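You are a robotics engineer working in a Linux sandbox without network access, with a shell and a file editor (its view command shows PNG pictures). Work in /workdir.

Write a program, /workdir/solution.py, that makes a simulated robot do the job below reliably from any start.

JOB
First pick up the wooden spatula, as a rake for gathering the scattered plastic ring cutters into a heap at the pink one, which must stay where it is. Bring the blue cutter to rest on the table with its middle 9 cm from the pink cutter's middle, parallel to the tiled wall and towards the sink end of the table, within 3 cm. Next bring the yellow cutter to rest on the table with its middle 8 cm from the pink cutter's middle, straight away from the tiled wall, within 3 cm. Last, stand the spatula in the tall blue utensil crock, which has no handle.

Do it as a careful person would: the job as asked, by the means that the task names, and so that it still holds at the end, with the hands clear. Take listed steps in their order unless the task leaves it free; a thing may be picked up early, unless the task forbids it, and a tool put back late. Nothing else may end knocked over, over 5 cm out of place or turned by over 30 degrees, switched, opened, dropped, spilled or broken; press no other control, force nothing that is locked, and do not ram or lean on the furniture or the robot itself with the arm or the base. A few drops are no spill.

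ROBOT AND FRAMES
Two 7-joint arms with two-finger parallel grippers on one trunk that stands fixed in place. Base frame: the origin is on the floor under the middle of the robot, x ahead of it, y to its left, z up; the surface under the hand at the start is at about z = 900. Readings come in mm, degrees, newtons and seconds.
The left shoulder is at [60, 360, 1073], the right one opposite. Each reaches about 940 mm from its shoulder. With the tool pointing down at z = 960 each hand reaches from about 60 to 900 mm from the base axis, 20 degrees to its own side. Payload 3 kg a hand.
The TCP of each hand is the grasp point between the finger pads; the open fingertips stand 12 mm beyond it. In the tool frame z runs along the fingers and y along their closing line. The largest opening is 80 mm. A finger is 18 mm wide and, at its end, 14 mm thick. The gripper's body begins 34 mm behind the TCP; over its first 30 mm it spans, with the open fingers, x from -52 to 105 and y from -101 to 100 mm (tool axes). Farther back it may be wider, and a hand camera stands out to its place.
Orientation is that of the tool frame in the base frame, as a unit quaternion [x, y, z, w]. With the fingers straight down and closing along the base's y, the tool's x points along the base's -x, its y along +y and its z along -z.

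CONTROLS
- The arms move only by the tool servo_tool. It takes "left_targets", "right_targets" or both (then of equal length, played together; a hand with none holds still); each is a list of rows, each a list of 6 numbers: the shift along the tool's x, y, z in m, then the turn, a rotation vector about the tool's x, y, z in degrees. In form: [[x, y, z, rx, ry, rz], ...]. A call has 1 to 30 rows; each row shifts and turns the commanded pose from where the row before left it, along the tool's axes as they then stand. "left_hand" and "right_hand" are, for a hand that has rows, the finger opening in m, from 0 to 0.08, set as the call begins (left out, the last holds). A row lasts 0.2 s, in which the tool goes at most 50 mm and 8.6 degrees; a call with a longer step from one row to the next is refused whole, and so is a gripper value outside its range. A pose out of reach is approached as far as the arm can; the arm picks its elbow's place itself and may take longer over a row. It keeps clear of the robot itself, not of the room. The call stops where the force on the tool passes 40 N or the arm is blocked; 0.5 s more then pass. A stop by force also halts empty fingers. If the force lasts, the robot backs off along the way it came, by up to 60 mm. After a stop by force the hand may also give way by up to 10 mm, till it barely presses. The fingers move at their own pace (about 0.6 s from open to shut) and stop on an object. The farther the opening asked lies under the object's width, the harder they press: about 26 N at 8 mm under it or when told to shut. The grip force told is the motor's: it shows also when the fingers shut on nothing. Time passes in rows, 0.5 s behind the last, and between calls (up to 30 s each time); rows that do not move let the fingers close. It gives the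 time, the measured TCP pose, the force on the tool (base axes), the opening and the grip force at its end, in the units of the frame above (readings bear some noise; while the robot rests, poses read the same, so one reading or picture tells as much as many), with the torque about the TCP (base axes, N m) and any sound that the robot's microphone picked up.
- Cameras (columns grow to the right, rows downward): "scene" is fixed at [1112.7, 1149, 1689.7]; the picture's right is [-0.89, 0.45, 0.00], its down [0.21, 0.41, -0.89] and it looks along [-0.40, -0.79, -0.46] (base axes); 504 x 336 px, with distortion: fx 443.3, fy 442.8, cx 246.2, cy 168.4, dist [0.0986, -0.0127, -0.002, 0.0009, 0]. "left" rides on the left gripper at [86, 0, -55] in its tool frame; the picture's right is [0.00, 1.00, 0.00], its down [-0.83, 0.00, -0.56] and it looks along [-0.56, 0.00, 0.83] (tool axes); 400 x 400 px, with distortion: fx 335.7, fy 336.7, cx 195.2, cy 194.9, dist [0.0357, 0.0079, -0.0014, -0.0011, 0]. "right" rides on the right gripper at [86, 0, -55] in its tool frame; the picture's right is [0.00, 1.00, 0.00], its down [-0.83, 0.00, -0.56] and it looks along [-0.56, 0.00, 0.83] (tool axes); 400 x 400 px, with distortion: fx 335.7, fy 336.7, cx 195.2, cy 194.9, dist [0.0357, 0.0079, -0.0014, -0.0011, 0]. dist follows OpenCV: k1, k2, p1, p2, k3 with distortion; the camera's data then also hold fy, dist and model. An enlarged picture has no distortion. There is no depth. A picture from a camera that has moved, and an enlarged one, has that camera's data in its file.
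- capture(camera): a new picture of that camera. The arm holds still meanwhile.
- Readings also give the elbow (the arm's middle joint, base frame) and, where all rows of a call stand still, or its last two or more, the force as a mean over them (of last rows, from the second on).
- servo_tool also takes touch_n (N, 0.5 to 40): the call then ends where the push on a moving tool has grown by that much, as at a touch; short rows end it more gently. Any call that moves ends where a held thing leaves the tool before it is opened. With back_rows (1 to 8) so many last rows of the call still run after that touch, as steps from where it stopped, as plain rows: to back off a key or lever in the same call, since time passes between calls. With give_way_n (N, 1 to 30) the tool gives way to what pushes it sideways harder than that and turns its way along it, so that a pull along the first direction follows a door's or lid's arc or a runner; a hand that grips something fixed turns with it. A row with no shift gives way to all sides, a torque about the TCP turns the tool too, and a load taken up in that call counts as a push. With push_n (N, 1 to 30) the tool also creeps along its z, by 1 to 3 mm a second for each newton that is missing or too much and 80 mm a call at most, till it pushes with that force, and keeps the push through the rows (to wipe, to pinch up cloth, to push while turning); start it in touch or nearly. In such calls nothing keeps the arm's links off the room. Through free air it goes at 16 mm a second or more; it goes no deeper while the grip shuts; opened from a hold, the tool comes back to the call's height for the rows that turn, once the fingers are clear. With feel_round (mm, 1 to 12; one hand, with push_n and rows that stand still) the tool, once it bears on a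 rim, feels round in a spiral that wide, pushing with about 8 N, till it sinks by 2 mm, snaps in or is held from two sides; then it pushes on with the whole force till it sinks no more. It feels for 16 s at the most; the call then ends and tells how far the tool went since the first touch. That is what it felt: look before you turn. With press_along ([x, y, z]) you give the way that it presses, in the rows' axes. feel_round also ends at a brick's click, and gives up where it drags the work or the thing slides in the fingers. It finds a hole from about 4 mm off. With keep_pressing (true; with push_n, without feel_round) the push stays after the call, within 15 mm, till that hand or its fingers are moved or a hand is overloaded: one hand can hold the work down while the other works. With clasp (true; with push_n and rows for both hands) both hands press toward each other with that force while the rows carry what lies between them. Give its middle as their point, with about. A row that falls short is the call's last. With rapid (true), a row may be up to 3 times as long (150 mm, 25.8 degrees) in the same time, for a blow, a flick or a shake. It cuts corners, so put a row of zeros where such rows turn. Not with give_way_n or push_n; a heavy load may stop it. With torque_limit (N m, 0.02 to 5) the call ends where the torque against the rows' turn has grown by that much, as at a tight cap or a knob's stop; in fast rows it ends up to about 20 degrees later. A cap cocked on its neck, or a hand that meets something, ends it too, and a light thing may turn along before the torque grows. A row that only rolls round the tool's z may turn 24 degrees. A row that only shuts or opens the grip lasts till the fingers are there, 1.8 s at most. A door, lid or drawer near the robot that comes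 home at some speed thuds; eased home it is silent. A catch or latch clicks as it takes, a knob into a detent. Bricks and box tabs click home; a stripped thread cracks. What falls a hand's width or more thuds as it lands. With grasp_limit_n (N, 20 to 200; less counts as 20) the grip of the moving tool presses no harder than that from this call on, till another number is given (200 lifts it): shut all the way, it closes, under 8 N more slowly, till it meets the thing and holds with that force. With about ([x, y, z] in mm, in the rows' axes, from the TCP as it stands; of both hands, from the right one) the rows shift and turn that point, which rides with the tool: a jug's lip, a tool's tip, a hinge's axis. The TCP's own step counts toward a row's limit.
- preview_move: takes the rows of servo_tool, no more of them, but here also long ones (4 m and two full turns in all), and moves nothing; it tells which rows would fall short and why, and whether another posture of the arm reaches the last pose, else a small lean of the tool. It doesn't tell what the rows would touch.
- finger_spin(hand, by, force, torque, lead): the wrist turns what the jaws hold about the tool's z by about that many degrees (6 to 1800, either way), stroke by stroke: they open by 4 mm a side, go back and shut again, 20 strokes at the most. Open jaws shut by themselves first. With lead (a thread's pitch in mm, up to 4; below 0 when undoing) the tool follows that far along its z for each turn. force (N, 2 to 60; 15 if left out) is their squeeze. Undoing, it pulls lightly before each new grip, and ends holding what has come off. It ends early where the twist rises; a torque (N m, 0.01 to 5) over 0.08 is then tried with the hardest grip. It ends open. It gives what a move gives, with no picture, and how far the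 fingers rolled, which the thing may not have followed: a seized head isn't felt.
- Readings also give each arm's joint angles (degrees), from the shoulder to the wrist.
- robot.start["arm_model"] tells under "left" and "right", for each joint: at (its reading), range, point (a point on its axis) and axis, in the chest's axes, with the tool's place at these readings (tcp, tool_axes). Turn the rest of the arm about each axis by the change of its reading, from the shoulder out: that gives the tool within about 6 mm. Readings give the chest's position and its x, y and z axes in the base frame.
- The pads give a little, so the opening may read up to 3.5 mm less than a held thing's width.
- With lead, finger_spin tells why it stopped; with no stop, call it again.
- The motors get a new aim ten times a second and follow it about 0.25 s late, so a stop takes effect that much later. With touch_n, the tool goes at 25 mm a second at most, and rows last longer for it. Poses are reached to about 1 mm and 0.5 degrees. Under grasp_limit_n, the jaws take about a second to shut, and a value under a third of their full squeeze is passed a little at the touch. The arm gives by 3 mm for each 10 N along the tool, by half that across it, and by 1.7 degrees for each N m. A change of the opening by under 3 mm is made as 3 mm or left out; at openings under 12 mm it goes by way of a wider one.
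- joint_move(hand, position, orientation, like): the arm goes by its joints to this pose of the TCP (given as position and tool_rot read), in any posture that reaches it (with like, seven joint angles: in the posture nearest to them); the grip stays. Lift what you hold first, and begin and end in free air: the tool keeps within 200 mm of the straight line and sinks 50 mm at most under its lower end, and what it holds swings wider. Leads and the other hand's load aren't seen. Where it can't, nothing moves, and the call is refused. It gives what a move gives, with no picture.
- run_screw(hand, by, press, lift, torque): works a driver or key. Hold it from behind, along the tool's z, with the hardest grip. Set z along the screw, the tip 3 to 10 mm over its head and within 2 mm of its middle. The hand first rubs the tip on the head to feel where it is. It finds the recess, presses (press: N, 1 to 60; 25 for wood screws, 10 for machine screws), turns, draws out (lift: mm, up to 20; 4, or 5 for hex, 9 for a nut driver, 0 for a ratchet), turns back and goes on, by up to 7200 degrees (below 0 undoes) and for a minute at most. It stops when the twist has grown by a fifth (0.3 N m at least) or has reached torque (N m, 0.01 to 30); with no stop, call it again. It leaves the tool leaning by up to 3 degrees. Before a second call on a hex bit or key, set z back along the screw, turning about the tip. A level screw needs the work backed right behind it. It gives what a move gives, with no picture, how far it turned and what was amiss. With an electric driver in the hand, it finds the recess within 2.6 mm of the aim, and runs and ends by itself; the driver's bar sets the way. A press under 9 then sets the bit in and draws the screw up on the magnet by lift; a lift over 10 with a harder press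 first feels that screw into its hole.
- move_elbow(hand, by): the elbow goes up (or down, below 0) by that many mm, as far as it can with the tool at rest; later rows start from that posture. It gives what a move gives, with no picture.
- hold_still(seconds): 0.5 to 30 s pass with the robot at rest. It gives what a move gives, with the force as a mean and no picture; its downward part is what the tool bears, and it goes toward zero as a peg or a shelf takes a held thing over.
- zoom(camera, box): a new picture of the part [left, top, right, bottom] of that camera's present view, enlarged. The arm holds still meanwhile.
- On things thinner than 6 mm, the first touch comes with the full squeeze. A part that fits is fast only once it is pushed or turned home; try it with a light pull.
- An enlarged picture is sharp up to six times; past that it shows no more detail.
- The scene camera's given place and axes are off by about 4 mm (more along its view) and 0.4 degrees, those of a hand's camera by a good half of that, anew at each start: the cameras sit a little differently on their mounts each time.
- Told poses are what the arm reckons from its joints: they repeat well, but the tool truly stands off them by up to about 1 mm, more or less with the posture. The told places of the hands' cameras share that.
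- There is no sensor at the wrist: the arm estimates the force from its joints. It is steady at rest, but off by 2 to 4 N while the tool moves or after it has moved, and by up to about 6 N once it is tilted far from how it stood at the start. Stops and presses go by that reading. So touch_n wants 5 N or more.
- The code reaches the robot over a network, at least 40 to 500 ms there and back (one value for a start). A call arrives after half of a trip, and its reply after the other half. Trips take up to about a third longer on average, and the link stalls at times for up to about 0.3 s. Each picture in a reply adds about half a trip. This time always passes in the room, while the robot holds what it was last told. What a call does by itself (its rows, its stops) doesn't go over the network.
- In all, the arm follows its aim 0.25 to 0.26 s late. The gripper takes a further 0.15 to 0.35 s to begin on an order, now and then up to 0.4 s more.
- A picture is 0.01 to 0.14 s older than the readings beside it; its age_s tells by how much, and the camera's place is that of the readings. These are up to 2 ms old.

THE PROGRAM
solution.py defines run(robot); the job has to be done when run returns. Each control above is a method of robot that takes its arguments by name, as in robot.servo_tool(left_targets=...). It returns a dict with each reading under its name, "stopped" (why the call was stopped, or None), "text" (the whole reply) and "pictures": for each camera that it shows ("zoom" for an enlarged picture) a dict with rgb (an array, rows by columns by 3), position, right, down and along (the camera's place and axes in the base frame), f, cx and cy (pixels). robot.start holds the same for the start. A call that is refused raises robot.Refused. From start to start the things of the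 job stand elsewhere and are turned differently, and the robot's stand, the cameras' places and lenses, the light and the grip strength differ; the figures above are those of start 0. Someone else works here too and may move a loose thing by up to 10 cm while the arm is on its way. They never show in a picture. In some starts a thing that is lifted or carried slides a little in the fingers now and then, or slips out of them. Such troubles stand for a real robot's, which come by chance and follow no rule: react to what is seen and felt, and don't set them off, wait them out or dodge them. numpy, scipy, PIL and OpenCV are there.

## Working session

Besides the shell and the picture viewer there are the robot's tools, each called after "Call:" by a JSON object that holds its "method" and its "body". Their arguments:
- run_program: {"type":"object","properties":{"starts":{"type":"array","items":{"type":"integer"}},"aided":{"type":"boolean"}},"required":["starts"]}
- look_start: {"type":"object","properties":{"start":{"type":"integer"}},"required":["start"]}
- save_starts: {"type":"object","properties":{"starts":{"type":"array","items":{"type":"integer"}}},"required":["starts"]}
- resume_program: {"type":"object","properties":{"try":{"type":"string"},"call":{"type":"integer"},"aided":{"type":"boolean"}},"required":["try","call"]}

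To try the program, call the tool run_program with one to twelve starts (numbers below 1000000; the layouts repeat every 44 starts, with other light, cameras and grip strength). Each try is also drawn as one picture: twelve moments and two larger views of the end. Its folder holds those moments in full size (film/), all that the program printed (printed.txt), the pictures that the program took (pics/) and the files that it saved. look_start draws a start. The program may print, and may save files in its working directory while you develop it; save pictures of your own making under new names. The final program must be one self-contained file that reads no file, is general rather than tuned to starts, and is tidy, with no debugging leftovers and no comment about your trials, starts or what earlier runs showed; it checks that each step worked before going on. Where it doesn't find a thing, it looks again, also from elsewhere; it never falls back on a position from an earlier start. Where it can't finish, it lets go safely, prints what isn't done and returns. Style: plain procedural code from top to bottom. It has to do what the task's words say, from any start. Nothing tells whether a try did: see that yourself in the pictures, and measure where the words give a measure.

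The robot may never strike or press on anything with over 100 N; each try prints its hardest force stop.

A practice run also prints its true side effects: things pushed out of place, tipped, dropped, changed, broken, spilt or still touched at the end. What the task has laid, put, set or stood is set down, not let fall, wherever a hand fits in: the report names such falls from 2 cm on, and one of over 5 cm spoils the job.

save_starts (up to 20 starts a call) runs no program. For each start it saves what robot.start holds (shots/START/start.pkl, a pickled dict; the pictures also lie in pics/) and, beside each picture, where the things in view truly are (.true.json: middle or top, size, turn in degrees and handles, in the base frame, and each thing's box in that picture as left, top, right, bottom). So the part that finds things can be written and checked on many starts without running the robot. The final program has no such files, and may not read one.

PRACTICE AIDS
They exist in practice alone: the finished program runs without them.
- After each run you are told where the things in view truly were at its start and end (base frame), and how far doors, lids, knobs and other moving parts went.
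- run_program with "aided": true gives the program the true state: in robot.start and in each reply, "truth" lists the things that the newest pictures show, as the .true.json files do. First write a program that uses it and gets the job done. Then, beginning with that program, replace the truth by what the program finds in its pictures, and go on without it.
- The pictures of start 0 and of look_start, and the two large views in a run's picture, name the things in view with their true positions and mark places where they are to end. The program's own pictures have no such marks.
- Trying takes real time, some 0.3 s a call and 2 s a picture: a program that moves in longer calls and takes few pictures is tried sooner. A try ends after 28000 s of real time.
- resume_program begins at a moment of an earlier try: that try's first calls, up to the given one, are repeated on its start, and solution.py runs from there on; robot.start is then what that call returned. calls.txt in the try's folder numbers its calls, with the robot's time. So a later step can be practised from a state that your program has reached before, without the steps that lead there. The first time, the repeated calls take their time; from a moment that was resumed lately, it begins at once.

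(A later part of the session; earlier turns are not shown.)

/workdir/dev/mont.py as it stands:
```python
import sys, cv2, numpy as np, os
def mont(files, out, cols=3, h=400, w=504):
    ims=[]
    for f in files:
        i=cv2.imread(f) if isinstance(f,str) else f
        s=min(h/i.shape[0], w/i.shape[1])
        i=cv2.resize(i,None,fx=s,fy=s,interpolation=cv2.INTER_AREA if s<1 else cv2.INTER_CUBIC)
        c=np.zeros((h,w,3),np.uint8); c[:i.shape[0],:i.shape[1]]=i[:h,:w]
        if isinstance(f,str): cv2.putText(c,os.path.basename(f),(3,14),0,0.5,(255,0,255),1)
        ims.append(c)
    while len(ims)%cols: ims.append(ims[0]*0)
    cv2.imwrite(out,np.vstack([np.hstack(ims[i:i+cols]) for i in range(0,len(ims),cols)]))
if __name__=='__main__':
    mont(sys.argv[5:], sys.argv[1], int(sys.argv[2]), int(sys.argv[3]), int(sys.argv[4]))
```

```bash
cd /workdir; wc -l src/*; grep -v "capture\|note_things" runs/011_start1/log.txt | cut -c1-190 | awk 'NR<=150'
```

```text
  111 src/a_head.py
  261 src/b_see.py
  236 src/c_move.py
  191 src/d_look.py
  355 src/e_job.py
   57 src/z_debug.py
 1211 total
   0.0 == survey 
   1.7    follow 0.00s left ok to [ 400.  280. 1400.   20.   30.] at [ 400.  280. 1400.   20.   30.] q [  8. -45.   8. 118. -11.  82.  34.] F [-1. -1. -1.] w 79.9   
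   3.5    follow 0.00s right ok to [ 400. -280. 1400.  -20.   30.] at [ 400. -280. 1400.  -20.   30.] q [  2. -45.  11. 118.  -8.  81.  31.] F [ 0.  0. -1.] w 79.9   
   5.8    follow 0.00s left ok to [ 350.  260. 1400.    0.  -20.] at [ 350.  260. 1400.   -0.  -20.] q [ 14. -20.   0.  87.   6. 132.  18.] F [-0.  0. -2.] w 79.9   
   8.3    follow 0.00s right ok to [ 350. -260. 1400.    0.  -20.] at [ 350. -260. 1400.    0.  -20.] q [  9. -20.   4.  87.   7. 132.  16.] F [ 2. -0. -1.] w 79.9   
   8.3    trace wall 45.0 [ 0. 10.  3.  0.]
   8.3    trace edge 0.873605062344694
   8.3    trace edge 0.7875705295138888
   8.3    find_counter 0.02s away 135.0 end 356.0 front 296.0 origin [ 673. -106.  900.]
   8.3    plan 0.14s left n=229 #114 cost 5.3 lvl 1145 end [ 525.   19. 1145.  -40.   17.]
  12.0    follow 0.00s left ok to [ 525.   19. 1145.  -40.   17.] at [ 525.   21. 1146.  -40.   17.] q [ 24.  -6.  11. 120.   3.  50.  -6.] F [-1. -0. -0.] w 79.9   
  12.0    plan 0.31s left n=229 #38 cost 8.6 lvl 1150 end [ 732.  229. 1150. -100.   30.]
  15.0    follow 0.00s left ok to [ 732.  229. 1150. -100.   30.] at [ 734.  228. 1150. -100.   30.] q [   5.   26.   -3.   74.   31.   86. -102.] F [ 0. -2. -1.] w 79.9   
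  15.0    plan 0.23s left n=229 #3 cost 12.5 lvl 1150 end [ 354. -222. 1150.   20.   30.]
  19.1    follow 0.00s left ok to [ 354. -222. 1150.   20.   30.] at [ 356. -222. 1152.   20.   30.] q [ 40.  20.  38.  87. -42.  84. 105.] F [ 0. -0. -1.] w 79.9   
  19.1 == park left
  19.1    plan 0.03s left n=4 #0 cost 3.3 lvl 1350 end [ 350.  400. 1350.    0.    0.]
  22.9    follow 0.00s left ok to [ 350.  400. 1350.    0.    0.] at [ 351.  399. 1350.   -0.   -0.] q [ 30. -44. -19. 112. -14. 109.  11.] F [ 0. -1. -1.] w 79.9   
  22.9    plan 0.13s right n=229 #55 cost 4.9 lvl 1145 end [ 491. -172. 1145.   20.   17.]
  25.1    follow 0.00s right ok to [ 491. -172. 1145.   20.   17.] at [ 490. -172. 1145.   20.   17.] q [ 14. -26.   9. 138.   4.  50.   0.] F [ 1. -1. -1.] w 79.9   
  25.1    plan 0.15s right n=229 #193 cost 6.1 lvl 1206 end [ 707. -164. 1206.  120.   -9.]
  29.0    follow 0.00s right ok to [ 707. -164. 1206.  120.   -9.] at [ 708. -163. 1205. -240.   -9.] q [ 17.  22.   3.  69. -10.  87. -99.] F [ 1.  1. -1.] w 79.9   
  29.0    plan 0.17s right n=229 #166 cost 9.7 lvl 1183 end [ 606.   10. 1183. -420.    4.]
  34.7    follow 0.00s right ok to [ 606.   10. 1183. -420.    4.] at [ 606.   10. 1184.  -60.    4.] q [42. 20. -9. 76. -1. 85. 94.] F [ 2. -1. -0.] w 79.9   
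  34.7 == park right
  34.7    plan 0.03s right n=4 #2 cost 2.3 lvl 1350 end [ 450. -400. 1350.    0.    0.]
  37.6    follow 0.00s right ok to [ 450. -400. 1350.    0.    0.] at [ 452. -401. 1350.    0.    0.] q [ 37. -29. -29. 101. -14. 104.   8.] F [ 1.  0. -2.] w 79.9   
  37.6    camera_shifts 0.58s {'left': [-2.6, -0.7], 'right': [-2.4, -1.4]}
  37.6    find_spatula 0.35s 12 views (array([622., 213.,  49.,   0.]), 4)
  37.6 == look_for_spatula 
  37.6    find_spatula 0.07s 1 views (array([632., 215.,  46.,  -0.]), 1)
  37.6    plan 0.16s left n=220 #105 cost 4.7 lvl 1145 end [ 474.  338. 1145.  -40.   17.]
  41.0    follow 0.00s left ok to [ 474.  338. 1145.  -40.   17.] at [ 472.  337. 1145.  -40.   17.] q [ 46. -45. -39. 144. -22.  60. -19.] F [-0. -0.  0.] w 79.9   
  41.0    find_spatula 0.06s 1 views (array([613., 213.,  53.,   3.]), 1)
  41.0    plan 0.21s left n=220 #89 cost 5.5 lvl 1160 end [ 710.  381. 1160. -120.   17.]
  44.3    follow 0.00s left ok to [ 710.  381. 1160. -120.   17.] at [ 712.  382. 1161. -120.   17.] q [ 129.  -46. -105.   69.  -27.   98. -104.] F [-1. -0.  0.] w 79.9   
  44.3    find_spatula 0.12s 2 views (array([622., 212.,  49.,   1.]), 2)
  44.3 == pick_up [622. 212.  49.   1.]
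  44.3    plan 0.08s left n=30 #0 cost 3.0 lvl 1160 end [ 558.  140.  910. -131.  -41.]
  44.3    plan 0.13s right n=223 #11 cost 7.8 lvl 1193 end [ 636.  -39. 1193.   80.   30.]
  47.8    follow 0.00s right ok to [ 636.  -39. 1193.   80.   30.] at [ 636.  -38. 1192.   80.   30.] q [ 58.  10. -38.  97.  35.  63. -71.] F [-0.  1. -2.] w 79.9   
  52.8    follow 0.00s left ok to [ 558.  140.  955. -131.  -41.] at [ 557.  140.  953. -131.  -41.] q [ 94.  18. -63. 131. -39.  41. -68.] F [-1. -1. -1.] w 48.1   
  52.8    trace hover [ 0.  3.  1. -1.] 0.6648471749279732
  55.8    follow 0.00s left FAIL to [ 558.  140.  910. -131.  -41.] at [ 558.  140.  915. -132.  -41.] q [ 89.  24. -58. 132. -37.  35. -67.] F [ 1. -2. -1.] w 48.1 touch stopped in row 9 (l
  56.5    follow 0.00s left ok to [ 558.  140.  916. -132.  -41.] at [ 558.  140.  916. -132.  -41.] q [ 89.  24. -58. 132. -37.  35. -67.] F [ 1. -2. -1.] w 48.1   
  59.7    follow 0.00s left FAIL to [ 558.  140.  991. -132.  -41.] at [ 558.  139.  991. -132.  -40.] q [ 96.  10. -64. 130. -44.  47. -68.] F [-0. -3. -1.] w 0.0  stopped in row 4 (left ha
  61.5 == look_for_spatula 
  61.5    find_spatula 0.06s 1 views (array([630., 210.,  46.,  -0.]), 1)
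  61.5    plan 0.19s left n=220 #205 cost 4.8 lvl 1206 end [ 634.  278. 1206. -100.   -9.]
  63.9    follow 0.00s left ok to [ 634.  278. 1206. -100.   -9.] at [ 633.  279. 1206. -100.   -9.] q [ 79.   9. -74.  95.   0.  82. -94.] F [-0. -2. -2.] w 79.9   
  63.9    find_spatula 0.06s 1 views (array([617., 207.,  48.,   3.]), 1)
  63.9    plan 0.14s left n=222 #45 cost 6.2 lvl 1159 end [ 422.  207. 1159.   -0.   17.]
  67.7    follow 0.00s left ok to [ 422.  207. 1159.   -0.   17.] at [ 423.  208. 1158.    0.   17.] q [ 51. -42. -20. 146. -26.  62.  44.] F [-0. -0. -1.] w 79.9   
  67.7    find_spatula 0.11s 2 views (array([617., 205.,  48.,   1.]), 2)
  67.7 == pick_up [617. 205.  48.   1.]
  67.7    plan 0.07s left n=30 #0 cost 4.3 lvl 1020 end [ 552.  133.  910. -132.  -41.]
  67.7    plan 0.15s right n=223 #11 cost 5.5 lvl 1194 end [ 631.  -47. 1194.   80.   30.]
  69.0    follow 0.00s right ok to [ 631.  -47. 1194.   80.   30.] at [ 632.  -47. 1193.   80.   30.] q [ 58.   8. -38.  99.  34.  63. -71.] F [ 1.  1. -3.] w 79.9   
  75.6    follow 0.00s left ok to [ 552.  133.  955. -132.  -41.] at [ 551.  133.  955. -132.  -41.] q [ 80.  12. -47. 130. -48.  46. -62.] F [ 1. -1. -2.] w 48.1   
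  75.6    trace hover [ 0.  1. -0. -0.] 0.6883528545999091
  78.5    follow 0.00s left FAIL to [ 552.  133.  910. -132.  -41.] at [ 553.  133.  915. -132.  -41.] q [ 77.  18. -45. 130. -46.  40. -60.] F [ 1. -2. -1.] w 48.1 touch stopped in row 9 (l
  79.3    follow 0.00s left ok to [ 553.  133.  916. -132.  -41.] at [ 552.  132.  916. -132.  -41.] q [ 77.  18. -45. 131. -46.  40. -60.] F [ 1. -2. -2.] w 48.1   
  82.3    follow 0.00s left ok to [ 552.  132.  991. -132.  -41.] at [ 553.  134.  991. -132.  -41.] q [ 79.   7. -45. 129. -48.  51. -64.] F [-0. -2. -2.] w 11.2   
  82.3    find_grip 0.02s ok [241.  48.  -8.] blade 0.98 all 0.69 centre err [1. 1. 2.]
  83.5    plan 0.20s right n=192 #95 cost 5.0 lvl 1200 end [ 340. -214. 1200.   60.    4.]
  85.9    follow 0.00s right ok to [ 340. -214. 1200.   60.    4.] at [ 340. -214. 1199.   60.    4.] q [ 46. -49. -13. 142.  -9.  82. -22.] F [ 0.  2. -2.] w 79.9   
  85.9    find_grip 0.02s NONE [83. 53. -8.] blade 0.00 all 0.00
  85.9 == rake blue at [402. -98.] off 216 pink [ 672. -100.]
  85.9    plan 0.19s left n=98 #1 cost 6.4 lvl 952 end [ 453. -115.  907.  -18.   30.]
  85.9    plan 0.16s right n=212 #55 cost 4.6 lvl 1180 end [ 548. -300. 1180.  100.   17.]
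  88.5    follow 0.00s right ok to [ 548. -300. 1180.  100.   17.] at [ 548. -300. 1180. -260.   17.] q [ 68. -24. -58. 116.  -3.  77. -86.] F [ 1.  2. -2.] w 79.9   
  92.8    follow 0.01s left ok to [345. -80. 952. -18.  30.] at [ 412. -102. 1191.  -18.   30.] q [ 88. -11. -29. 119. -32.  50.  56.] F [ 0. -1. -1.] w 11.2   
  92.8    find_grip 0.02s ok [238.  47.  -9.] blade 0.96 all 0.66 centre err [ 0. -0.  2.]
  92.8 == rake blue at [ 405. -100.] off 216 pink [ 675. -100.]
  92.8    plan 0.19s left n=98 #1 cost 2.6 lvl 952 end [ 456. -116.  907.  -17.   29.]
  92.8    plan 0.17s right n=214 #0 cost 1.0 lvl 1180 end [ 548. -300. 1180. -260.   17.]
  94.4    follow 0.00s left ok to [348. -82. 952. -17.  29.] at [ 413. -103. 1188.  -17.   29.] q [ 88. -10. -29. 118. -31.  52.  56.] F [ 0. -0. -1.] w 11.2   
  97.0    follow 0.00s left ok to [348. -82. 907. -17.  29.] at [ 413. -103. 1142.  -17.   29.] q [ 87.  -8. -29. 123. -31.  45.  58.] F [ 0. -0.  1.] w 11.2 touch  
  99.8    follow 0.00s left ok to [ 443. -112.  907.  -17.   29.] at [ 509. -132. 1142.  -17.   28.] q [ 86.   8. -37. 108. -15.  42.  42.] F [ 1. -1. -1.] w 11.3   
  99.8    find_grip 0.03s ok [257.  53. -17.] blade 0.60 all 0.75 centre err [-11.   3. -14.]
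  99.8 == rake blue at [ 474. -114.] off 145 pink [675. -99.]
  99.8    plan 0.18s left n=91 #1 cost 3.1 lvl 952 end [ 491. -121.  907.  -20.   35.]
  99.8    plan 0.16s right n=216 #0 cost 4.2 lvl 1180 end [ 548. -300. 1180. -260.   17.]
 103.0    follow 0.00s left ok to [ 478. -116.  907.  -20.   35.] at [ 548. -141. 1160.  -20.   35.] q [ 82.  12. -36. 104. -15.  36.  38.] F [ 1. -1. -1.] w 11.3   
 103.0    find_grip 0.02s ok [215.  55. -18.] blade 0.94 all 0.74 centre err [ 4. -1. 25.]
 103.0 == rake blue at [ 526. -131.] off 91 pink [675. -99.]
 103.0    plan 0.17s left n=91 #1 cost 3.5 lvl 952 end [ 549. -140.  907.  -21.   37.]
 103.0    plan 0.16s right n=221 #0 cost 6.1 lvl 1180 end [ 548. -300. 1180. -260.   17.]
 104.6    follow 0.00s left ok to [ 470. -110.  952.  -21.   37.] at [ 526. -132. 1164.  -21.   37.] q [ 84.   6. -37. 110. -22.  34.  43.] F [ 0. -1. -1.] w 11.3   
 106.8    follow 0.00s left FAIL to [ 470. -110.  907.  -21.   37.] at [ 527. -131. 1138.  -21.   37.] q [ 84.   8. -37. 112. -23.  30.  44.] F [ 1. -1. -1.] w 11.3 touch stopped in row 8 (l
 107.8    follow 0.00s left ok to [ 470. -110.  972.  -21.   37.] at [ 527. -131. 1184.  -21.   36.] q [ 83.   6. -36. 108. -22.  37.  41.] F [-0. -1. -0.] w 11.3   
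 107.8    find_grip 0.02s ok [242.  56. -20.] blade 0.83 all 0.70 centre err [-6.  1. -1.]
 107.8 == rake blue at [ 526. -131.] off 90 pink [675. -99.]
 107.8    plan 0.18s left n=91 #1 cost 3.3 lvl 952 end [ 549. -140.  907.  -21.   38.]
 107.8    plan 0.16s right n=221 #0 cost 6.6 lvl 1180 end [ 548. -300. 1180. -260.   17.]
 109.4    follow 0.00s left ok to [ 471. -109.  952.  -21.   38.] at [ 534. -135. 1191.  -21.   38.] q [ 83.   6. -36. 107. -22.  36.  41.] F [-1. -1. -0.] w 11.3   
 112.0    follow 0.00s left ok to [ 471. -109.  907.  -21.   38.] at [ 535. -134. 1145.  -21.   38.] q [ 82.   9. -36. 111. -22.  30.  43.] F [-1. -1.  0.] w 11.2 touch  
 114.3    follow 0.00s left ok to [ 536. -135.  907.  -21.   38.] at [ 600. -159. 1146.  -21.   38.] q [ 72.  20. -31.  96.  -9.  31.  32.] F [-0. -2. -0.] w 11.2   
 114.3    find_grip 0.04s ok [260.  53.  -7.] blade 0.81 all 0.83 centre err [ -8.   4. -19.]
 114.3 == rake blue at [ 597. -160.] off 14 pink [ 675. -100.]
 114.3    plan 0.13s left n=13 #1 cost 2.9 lvl 975 end [ 571. -152.  907.  -17.   35.]
 114.3    plan 0.18s right n=224 #61 cost 13.6 lvl 1180 end [ 580. -326. 1180. -280.   17.]
 116.1    follow 0.00s right ok to [ 580. -326. 1180. -280.   17.] at [ 580. -326. 1180.   80.   17.] q [ 64. -20. -58. 115.  -0.  71. -73.] F [-1.  0. -2.] w 79.9   
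 116.1    find_grip 0.02s ok [264.  53.  -7.] blade 0.62 all 0.76 centre err [ -9.   4. -22.]
 116.1 == rake blue at [ 598. -160.] off 14 pink [676. -99.]
 116.1    plan 0.07s left n=13 #2 cost 2.4 lvl 952 end [ 580. -155.  907.  -15.   53.]
 116.1    plan 0.22s right n=224 #131 cost 9.1 lvl 1219 end [ 636. -266. 1219.  100.    4.]
 118.8    follow 0.00s right ok to [ 636. -266. 1219.  100.    4.] at [ 635. -267. 1219. -260.    4.] q [ 69.   9. -66.  92.  12.  85. -98.] F [-0. -1. -2.] w 79.9   
 118.8    find_grip 0.02s ok [238.  54. -19.] blade 0.87 all 0.85 centre err [-5.  2.  3.]
 118.8 == rake blue at [ 597. -159.] off 14 pink [674. -98.]
 118.8    plan 0.10s left n=13 #2 cost 2.7 lvl 952 end [ 578. -155.  907.  -13.   54.]
 118.8    plan 0.17s right n=224 #134 cost 9.1 lvl 1219 end [ 678. -248. 1219. -240.    4.]
 120.5    follow 0.00s right ok to [ 678. -248. 1219. -240.    4.] at [ 678. -249. 1219. -240.    4.] q [  54.   24.  -60.   77.   23.   93. -122.] F [ 1. -0. -1.] w 79.9   
 120.5    find_grip 0.04s ok [237.  57. -34.] blade 0.76 all 0.75 centre err [-8.  3.  6.]
 120.5 == lay_down right
 120.5    plan 0.16s left n=66 #24 cost 2.9 lvl 961 end [ 444. -219.  901.   60.  -33.]
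 120.5    plan 0.17s right n=214 #58 cost 5.0 lvl 1220 end [ 568. -358. 1220. -260.   17.]
 122.6    follow 0.00s right ok to [ 568. -358. 1220. -260.   17.] at [ 568. -357. 1220. -260.   17.] q [ 63. -17. -60. 106.   2.  84. -96.] F [ 2.  2. -2.] w 79.9   
 126.4    follow 0.00s left ok to [ 444. -219.  931.   60.  -33.] at [567. -10. 940.  60. -33.] q [ 48.  26. -22. 107.  50.  62.  58.] F [-0. -1. -0.] w 11.2   
 128.5    follow 0.00s left FAIL to [ 444. -219.  901.   60.  -33.] at [564. -10. 916.  60. -33.] q [ 48.  28. -21. 107.  52.  60.  56.] F [-1. -1.  0.] w 11.2 touch stopped in row 7 (left h
 132.2    follow 0.00s left ok to [ 564.  -10. 1136.   60.  -33.] at [ 565.  -11. 1136.   60.  -33.] q [ 47.  13. -23.  96.  39.  79.  75.] F [ 1. -1. -2.] w 48.2   
 133.9 == look_for_spatula 
 133.9    find_spatula 0.10s 1 views (array([ 526.,  -87., -121.,    2.]), 1)
 133.9    plan 0.20s right n=214 #0 cost 1.8 lvl 1220 end [ 568. -358. 1220. -260.   17.]
 133.9    find_spatula 0.10s 1 views (array([ 520., -126., -112.,   11.]), 1)
 133.9    plan 0.16s right n=214 #106 cost 6.2 lvl 1218 end [ 386. -126. 1218. -360.    4.]
 139.0    follow 0.00s right ok to [ 386. -126. 1218. -360.    4.] at [ 387. -125. 1219.    0.    4.] q [ 37. -31.  -0. 128.  -2.  79.  37.] F [ 1. -1. -1.] w 79.9   
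 139.0    find_spatula 0.15s 2 views (array([ 517.,  -94., -119.,   -1.]), 2)
 139.0 == pick_up [ 517.  -94. -119.   -1.]
 139.0    plan 0.07s right n=30 #0 cost 2.5 lvl 1024 end [565. -10. 914.  61. -39.]
 139.0    plan 0.17s left n=198 #31 cost 9.3 lvl 1189 end [ 404.  144. 1189.  -80.   30.]
 144.5    follow 0.00s left ok to [ 404.  144. 1189.  -80.   30.] at [ 405.  145. 1188.  -80.   30.] q [ 67. -49. -36. 145.  -7.  55. -41.] F [ 1. -0.  0.] w 79.9   
 150.0    follow 0.00s right ok to [565. -10. 959.  61. -39.] at [564. -10. 958.  60. -39.] q [ 30.  44.  15.  69. -22. 106. -15.] F [ 1. -1.  2.] w 48.1   
 150.0    trace hover [ 2. -2.  0.  1.] 0.8082596168452632
 152.7    follow 0.00s right ok to [565. -10. 914.  61. -39.] at [564.  -9. 915.  60. -39.] q [ 30.  47.  15.  71. -22. 101. -14.] F [ 1. -2.  5.] w 47.9 touch  
 153.5    follow 0.00s right ok to [564.  -9. 916.  60. -39.] at [565.  -9. 915.  60. -39.] q [ 30.  47.  15.  71. -22. 101. -14.] F [ 1. -1.  5.] w 48.1   
 156.7    follow 0.00s right ok to [564.  -8. 990.  60. -39.] at [565.  -9. 989.  60. -39.] q [ 30.  43.  15.  67. -21. 109. -16.] F [ 1. -1. -0.] w 11.2   
 156.7    find_grip 0.02s ok [238.  50.  -0.] blade 0.92 all 0.79 centre err [1. 2. 2.]
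 156.7 == rake blue at [ 599. -164.] off 11 pink [ 675. -101.]
 156.7    plan 0.07s right n=14 #12 cost 2.8 lvl 952 end [ 549. -179.  907.   82.  -10.]
 156.7    plan 0.25s left n=224 #115 cost 17.0 lvl 1335 end [ 252.   -8. 1335.  -20.   17.]
 159.8    follow 0.00s left ok to [ 252.   -8. 1335.  -20.   17.] at [ 252.   -9. 1334.  -20.   17.] q [ 50. -31.  13. 113.  -5.  84.  42.] F [-0. -0. -0.] w 79.9   
 161.3    follow 0.00s right ok to [ 520. -175.  952.   82.  -10.] at [ 549.   31. 1081.   82.  -10.] q [ 21.  19.  23.  91. -14.  79. -35.] F [ 2. -1. -1.] w 11.2   
 161.3    find_grip 0.02s ok [243.  49.  -2.] blade 0.96 all 0.73 centre err [-0. -2.  0.]
 161.3 == rake blue at [ 602. -161.] off 13 pink [ 678. -101.]
 161.3    plan 0.07s right n=14 #12 cost 2.1 lvl 952 end [ 552. -169.  907.   73.  -11.]
 161.3    plan 0.15s left n=224 #0 cost 12.9 lvl 1334 end [ 252.   -8. 1334.  -20.   17.]
 163.1    follow 0.00s right ok to [ 522. -160.  952.   73.  -11.] at [ 585.   43. 1084.   73.  -11.] q [ 23.  28.  21.  78. -15.  86. -27.] F [ 1. -0. -1.] w 11.3   
 165.7    follow 0.00s right ok to [ 522. -160.  907.   73.  -11.] at [ 586.   43. 1039.   72.  -11.] q [ 23.  29.  21.  82. -15.  80. -26.] F [ 1.  1. -1.] w 11.3 touch  
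 167.5    follow 0.00s right ok to [ 538. -165.  907.   73.  -11.] at [ 603.   39. 1038.   73.  -11.] q [ 23.  31.  20.  79. -16.  81. -28.] F [ 2. -0. -0.] w 11.3   
```

View /workdir/runs/011_start1/film.png

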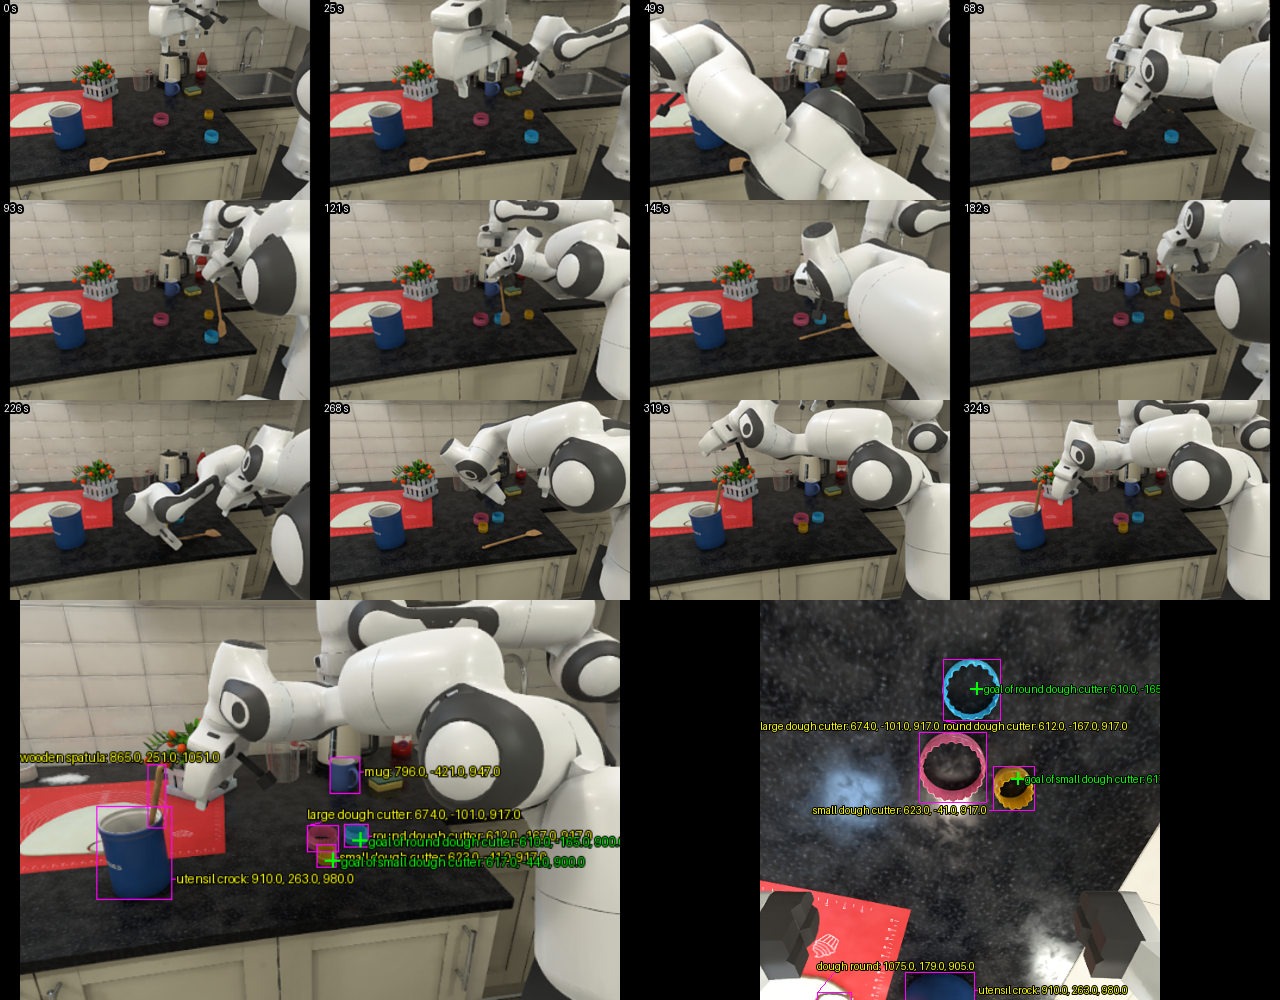

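```bash
cd /workdir; grep -n "capture\|find_grip" runs/011_start1/log.txt | cut -c1-110 | sed -n 24,48p; ls runs/011_start1/pics/*.png | sed -n 24,40p | tr '\n' ' '; grep -n "stopped in row 4" runs/011_start1/log.txt | cut -c150-300;  grep -v "capture\|note_things\|plan 0\|trace" runs/011_start1/log.txt | cut -c1-150 | awk '$1>167' | grep -v "follow.* ok " 
```

```text
97:  85.9    find_grip 0.02s NONE [83. 53. -8.] blade 0.00 all 0.00
103:  92.8    capture right call 58
105:  92.8    find_grip 0.02s ok [238.  47.  -9.] blade 0.96 all 0.66 centre err [ 0. -0.  2.]
112:  99.8    capture right call 62
114:  99.8    find_grip 0.03s ok [257.  53. -17.] blade 0.60 all 0.75 centre err [-11.   3. -14.]
119: 103.0    capture right call 64
121: 103.0    find_grip 0.02s ok [215.  55. -18.] blade 0.94 all 0.74 centre err [ 4. -1. 25.]
128: 107.8    capture right call 68
130: 107.8    find_grip 0.02s ok [242.  56. -20.] blade 0.83 all 0.70 centre err [-6.  1. -1.]
137: 114.3    capture right call 72
139: 114.3    find_grip 0.04s ok [260.  53.  -7.] blade 0.81 all 0.83 centre err [ -8.   4. -19.]
144: 116.1    capture right call 74
146: 116.1    find_grip 0.02s ok [264.  53.  -7.] blade 0.62 all 0.76 centre err [ -9.   4. -22.]
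151: 118.8    capture right call 76
153: 118.8    find_grip 0.02s ok [238.  54. -19.] blade 0.87 all 0.85 centre err [-5.  2.  3.]
158: 120.5    capture right call 78
160: 120.5    find_grip 0.04s ok [237.  57. -34.] blade 0.76 all 0.75 centre err [-8.  3.  6.]
169: 133.9    capture scene call 85
172: 133.9    capture right call 86
177: 139.0    capture right call 88
185: 150.0    capture left call 92
186: 150.0    capture right call 93
191: 156.7    capture left call 98
193: 156.7    find_grip 0.02s ok [238.  50.  -0.] blade 0.92 all 0.79 centre err [1. 2. 2.]
199: 161.3    capture left call 101
runs/011_start1/pics/064_right.png runs/011_start1/pics/068_right.png runs/011_start1/pics/072_right.png runs/011_start1/pics/077_right.png runs/011_start1/pics/079_right.png runs/011_start1/pics/084_right.png runs/011_start1/pics/089_right.png runs/011_start1/pics/091_right.png runs/011_start1/pics/093_right.png runs/011_start1/pics/096_right.png runs/011_start1/pics/104_scene.png runs/011_start1/pics/105_right.png runs/011_start1/pics/107_right.png runs/011_start1/pics/112_left.png runs/011_start1/pics/113_right.png runs/011_start1/pics/119_left.png runs/011_start1/pics/123_left.png 0. -3. -1.] w 0.0  stopped in row 4 (left hand): the held thing left the tool; the comman 
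 167.5    find_grip 0.02s ok [241.  49.  -1.] blade 0.93 all 0.72 centre err [ 1. -0.  1.]
 167.5    find_grip 0.03s ok [241.  49.  -1.] blade 0.93 all 0.72 centre err [ 1. -0.  1.]
 167.5 == rake yellow at [ 495. -282.] off 271 pink [ 680. -101.]
 171.4    find_grip 0.02s ok [238.  44.  16.] blade 0.87 all 0.86 centre err [-1. -4.  4.]
 171.4 == rake yellow at [ 495. -283.] off 271 pink [ 677. -100.]
 173.8    find_grip 0.02s NONE [249.  46.  31.] blade 0.53 all 0.61
 176.9    find_grip 0.02s ok [230.  40.  -2.] blade 0.97 all 0.79 centre err [ 1.  4. 11.]
 176.9 == rake yellow at [ 495. -285.] off 272 pink [ 678. -101.]
 179.3    find_grip 0.03s ok [240.  41.  -4.] blade 0.92 all 0.81 centre err [ 0. -1.  1.]
 179.3 == rake yellow at [ 494. -283.] off 270 pink [ 678. -102.]
 187.3    find_grip 0.02s ok [238.  42.  -4.] blade 0.91 all 0.78 centre err [-0.  1.  3.]
 187.3 == rake yellow at [ 514. -196.] off 185 pink [ 678. -102.]
 191.8    find_grip 0.02s ok [240.  43.  -4.] blade 0.95 all 0.83 centre err [-0. -2.  0.]
 191.8 == rake yellow at [ 537. -105.] off 103 pink [ 678. -102.]
 196.6    find_grip 0.02s ok [240.  42.  -5.] blade 0.96 all 0.65 centre err [-0.  0.  2.]
 196.6 == rake yellow at [ 537. -107.] off 102 pink [ 676. -103.]
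 202.9    find_grip 0.02s ok [260.  46.  12.] blade 0.85 all 0.82 centre err [ -8.  -7. -15.]
 202.9 == rake yellow at [588. -64.] off 36 pink [ 676. -102.]
 204.6    find_grip 0.04s ok [257.  48.  28.] blade 0.69 all 0.69 centre err [-11.  -9. -11.]
 204.6 == rake yellow at [588. -65.] off 36 pink [ 677. -103.]
 207.5    find_grip 0.03s ok [277.  48.  30.] blade 0.64 all 0.67 centre err [-17. -10. -32.]
 207.5 == rake yellow at [627. -38.] off 11 pink [ 677. -104.]
 212.2    find_grip 0.02s ok [244.  41.   5.] blade 0.96 all 0.59 centre err [-1. -1. -1.]
 212.2 == rake yellow at [628. -36.] off 12 pink [ 678. -104.]
 213.7    find_grip 0.02s ok [242.  41.   5.] blade 0.95 all 0.64 centre err [-0. -1.  0.]
 213.7 == rake yellow at [628. -36.] off 12 pink [ 678. -103.]
 219.6    find_grip 0.02s ok [240.  41.   5.] blade 0.94 all 0.66 centre err [-1. -1.  3.]
 219.6 == stand_in_crock 
 219.6 == lay_down left
 227.5    follow 0.00s right FAIL to [ 399. -172.  868.   60.  -41.] at [521.  40. 916.  60. -41.] q [ 28.  52.  26.  67. -26. 107.  -5.] F [ 3. -1.  
 230.8    follow 0.00s right FAIL to [ 521.   40. 1136.   60.  -41.] at [ 520.   41. 1110.   60.  -41.] q [ 37.  52.  23.  35. -28. 135. -14.] F [3. 0
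 232.4 == look_for_spatula 
 232.4    find_spatula 0.10s 1 views (array([ 482.,  -40., -121.,    1.]), 1)
 234.7    find_spatula 0.07s 1 views (array([ 471.,  -48., -120.,    4.]), 1)
 238.5    find_spatula 0.13s 2 views (array([ 473.,  -46., -120.,    1.]), 2)
 238.5 == pick_up [ 473.  -46. -120.    1.]
 247.2    follow 0.00s left FAIL to [521.  38. 910.  60. -41.] at [520.  38. 915.  60. -41.] q [ 52.  22. -29. 119.  60.  65.  46.] F [-0. -1.  0.] w 
 250.9    find_grip 0.02s ok [238.  48. -18.] blade 0.96 all 0.79 centre err [1. 2. 2.]
 256.3    find_grip 0.02s NONE [131.  74. -17.] blade 0.20 all 0.17
 256.3 == stand_in_crock 
 256.3 == lay_down left
 262.4    follow 0.00s left FAIL to [ 398. -174.  899.   60.  -41.] at [520.  37. 916.  60. -41.] q [ 50.  21. -27. 119.  58.  64.  46.] F [ 0.  0. -1
 267.6 == look_for_spatula 
 267.6    find_spatula 0.06s 1 views (array([ 481.,  -40., -121.,    1.]), 1)
 267.6    find_spatula 0.06s 1 views (array([ 469.,  -47., -119.,   -1.]), 1)
 271.7    find_spatula 0.11s 2 views (array([ 471.,  -48., -120.,    0.]), 2)
 271.7 == pick_up [ 471.  -48. -120.    0.]
 278.4    follow 0.00s left FAIL to [519.  36. 909.  60. -40.] at [518.  35. 915.  60. -40.] q [ 50.  21. -26. 120.  58.  63.  47.] F [ 1. -1.  0.] w 
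 282.4    find_grip 0.02s ok [237.  49. -16.] blade 0.96 all 0.79 centre err [0. 1. 2.]
 286.2    find_grip 0.02s ok [235.  49. -19.] blade 0.93 all 0.73 centre err [1. 2. 2.]
 286.2 == stand_in_crock 
 295.7    find_grip 0.02s NONE [207.  86. -19.] blade 0.00 all 0.00
 299.8    find_grip 0.02s ok [237.  46. -11.] blade 0.96 all 0.78 centre err [-1. -2.  1.]
 299.8 == stand_in_crock 
 311.0    follow 0.01s left FAIL to [916. 265. 902.  15.  51.] at [ 888.  258. 1154.   15.   52.] q [ 35.  37. -36.  81.  -4.  20.  32.] F [ 1. -2.  0
 318.8 == look_for_spatula 
 318.8    find_spatula 0.01s 1 views (None, 0)
 320.8    find_spatula 0.01s 1 views (None, 0)
 320.8    wood_in_crock 0.00s True
 320.8 == look_for pink
 323.2 == look_for blue
 323.2 == look_for yellow
```

```bash
cd /workdir/runs/011_start1/pics; python3 ../../../dev/mont.py ../../../dev/m.png 4 400 400 072_right.png 077_right.png 079_right.png 084_right.png 089_right.png 091_right.png 093_right.png 096_right.png
```

```text
(no output)
```

View /workdir/dev/m.png

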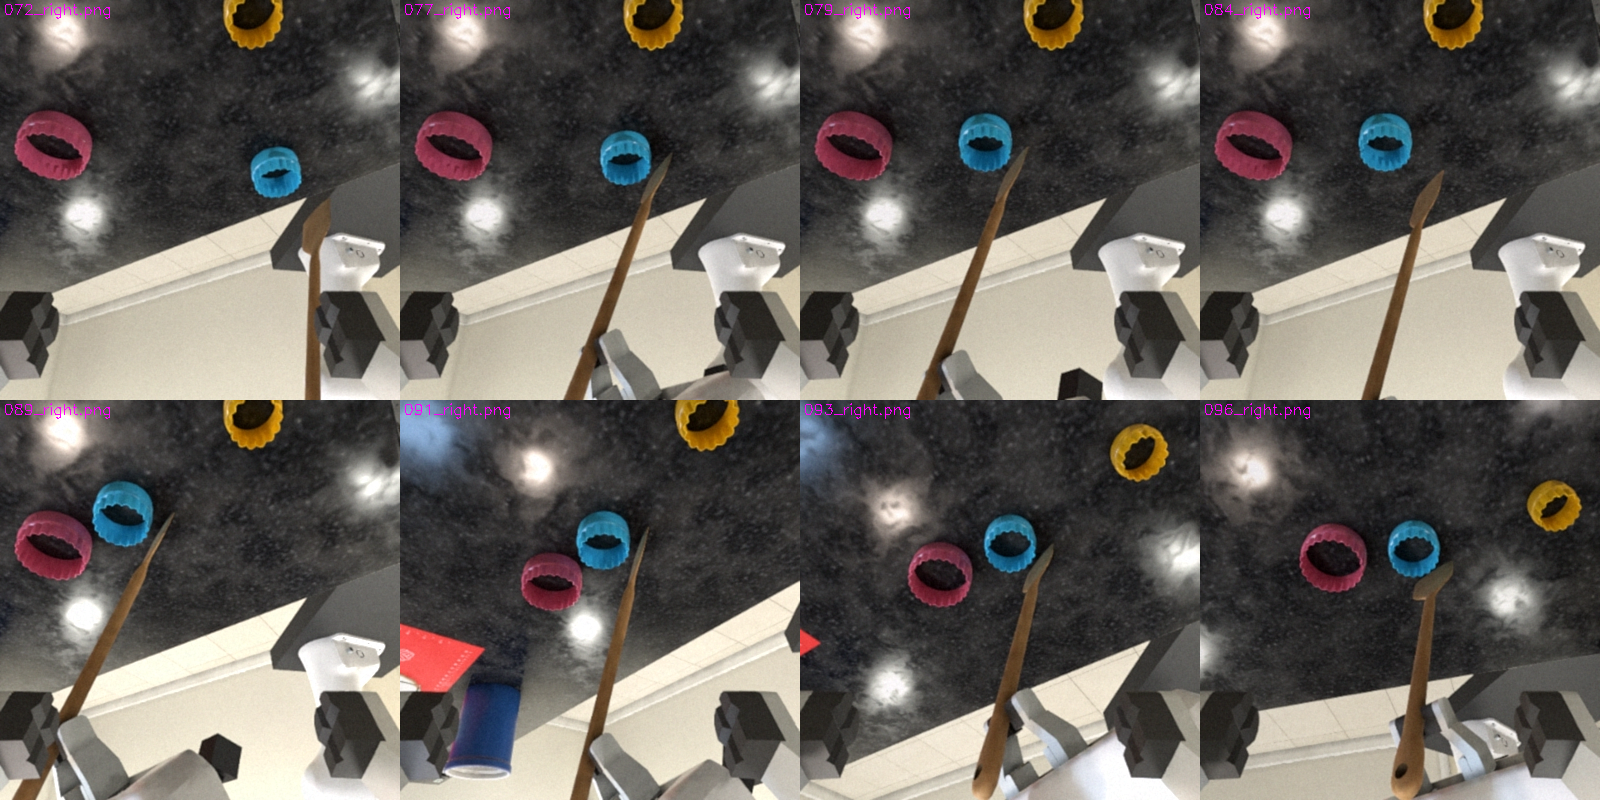

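```bash
cd /workdir; grep -n " 44\.\| 41\." runs/011_start1/calls.txt; cat > solution.py <<'EOF'
def run(robot):
    def show(t,r,h): print(t,r['clock'],r[h+'_position'],r[h+'_joint angles'],r[h+'_elbow'],r['stopped'],r['text'][:0])
    r=robot.hold_still(seconds=0.5); show('now',r,'left'); show('now',r,'right')
    for by in (100,400,400):
        try: r=robot.move_elbow(hand='left',by=by); show(by,r,'left'); print(r['text'][:150])
        except robot.Refused as e: print('refused',e)
    r=robot.move_elbow(hand='right',by=400); show('r',r,'right')
    r=robot.joint_move(hand='left',position=r['left_position'],orientation=r['left_tool_rot'],like=[0,20,0,80,20,90,-110]); show('jm',r,'left'); print(r['text'][:200])
    r=robot.joint_move(hand='right',position=r['right_position'],orientation=r['right_tool_rot'],like=[0,-30,0,100,0,100,0]); show('jm',r,'right')
    r=robot.joint_move(hand='left',position=[450,300,1300],orientation=[0,1,0,0],like=[0,-30,0,100,0,100,0]); show('jm2',r,'left')
EOF
```

```text
24:24 41.0 s servo_tool
25:25 41.0 s capture
26:26 44.3 s servo_tool
27:27 44.4 s capture
```

Call:
{"method": "resume_program", "body": {"try": "011_start1", "call": 26}}

```text
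start 1: the program ran to its end; ended at 61 s after 8 calls; force stops 0; side effects: none; picture: runs/012_start1/film.png
truly, at the start (base frame, mm): wooden spatula middle [621.0, 214.0, 906.0], turned 49.0 degrees; round dough cutter middle [404.0, -101.0, 917.0], turned -126.0 degrees; table right end top [834.0, -353.0, 900.0], turned -135.0 degrees; small dough cutter middle [492.0, -283.0, 917.0], turned -159.0 degrees; table front strip top [986.0, 428.0, 900.0], turned -135.0 degrees; utensil crock middle [910.0, 263.0, 980.0], turned 170.0 degrees
truly, at the end (base frame, mm): wooden spatula middle [621.0, 214.0, 906.0], turned 49.0 degrees; round dough cutter middle [404.0, -101.0, 917.0], turned -126.0 degrees; table right end top [834.0, -353.0, 900.0], turned -135.0 degrees; small dough cutter middle [492.0, -283.0, 917.0], turned -159.0 degrees; table front strip top [986.0, 428.0, 900.0], turned -135.0 degrees; utensil crock middle [910.0, 263.0, 980.0], turned 170.0 degrees
now 45.4 [711.1, 382.5, 1160.4] [129.3, -45.8, -105.3, 69.2, -27.2, 98.2, -104.0] [275.0, 497.0, 1278.0] None 
now 45.4 [452.0, -400.2, 1349.6] [37.3, -28.8, -28.6, 101.2, -13.6, 104.2, 8.3] [13.1, -445.1, 1385.1] None 
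100 46.9 [711.2, 382.2, 1160.7] [143.2, -30.8, -136.0, 70.2, -5.4, 94.0, -115.6] [264.9, 442.0, 1313.9] None 
clock: 46.9
left_position: [711.2, 382.2, 1160.7]
left_tool_rot: [0.855, 0.496, -0.127, 0.077]
left_contact_force: [0.6, -1.2, -1.6]
left_ft_torque: [
400 48.0 [711.2, 382.7, 1160.5] [152.0, -27.5, -149.7, 70.3, 1.4, 93.8, -119.4] [263.9, 422.2, 1319.9] None 
clock: 48.0
left_position: [711.2, 382.7, 1160.5]
left_tool_rot: [0.855, 0.496, -0.127, 0.077]
left_contact_force: [-0.4, -0.1, -1.3]
left_ft_torque: 
400 48.9 [711.2, 382.4, 1160.4] [151.9, -27.5, -149.6, 70.3, 1.4, 93.8, -119.4] [263.9, 422.2, 1319.9] None 
clock: 48.9
left_position: [711.2, 382.4, 1160.4]
left_tool_rot: [0.855, 0.496, -0.128, 0.076]
left_contact_force: [-0.4, -0.1, -1.0]
left_ft_torque: 
r 50.1 [451.8, -400.7, 1349.4] [25.5, -26.3, -21.4, 101.5, -9.4, 103.2, 3.9] [9.0, -417.7, 1390.1] None 
jm 55.6 [711.4, 382.0, 1160.3] [-13.7, 25.2, 10.1, 70.1, 9.8, 94.3, -124.2] [265.9, 394.9, 1324.0] None 
clock: 55.6
left_position: [711.4, 382.0, 1160.3]
left_tool_rot: [0.856, 0.495, -0.126, 0.076]
left_contact_force: [0.6, -0.3, -0.4]
left_ft_torque: [0.16, -0.07, 0.1]
left_gripper_width: 79.9
left_gr
jm 57.1 [451.7, -400.4, 1349.8] [-1.0, -23.9, -3.5, 101.6, -1.2, 102.2, -4.7] [7.1, -364.2, 1394.9] None 
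jm2 60.9 [449.7, 300.0, 1300.2] [-8.0, -27.6, 11.9, 111.9, 5.6, 95.3, 3.2] [-12.1, 332.8, 1389.9] None
```

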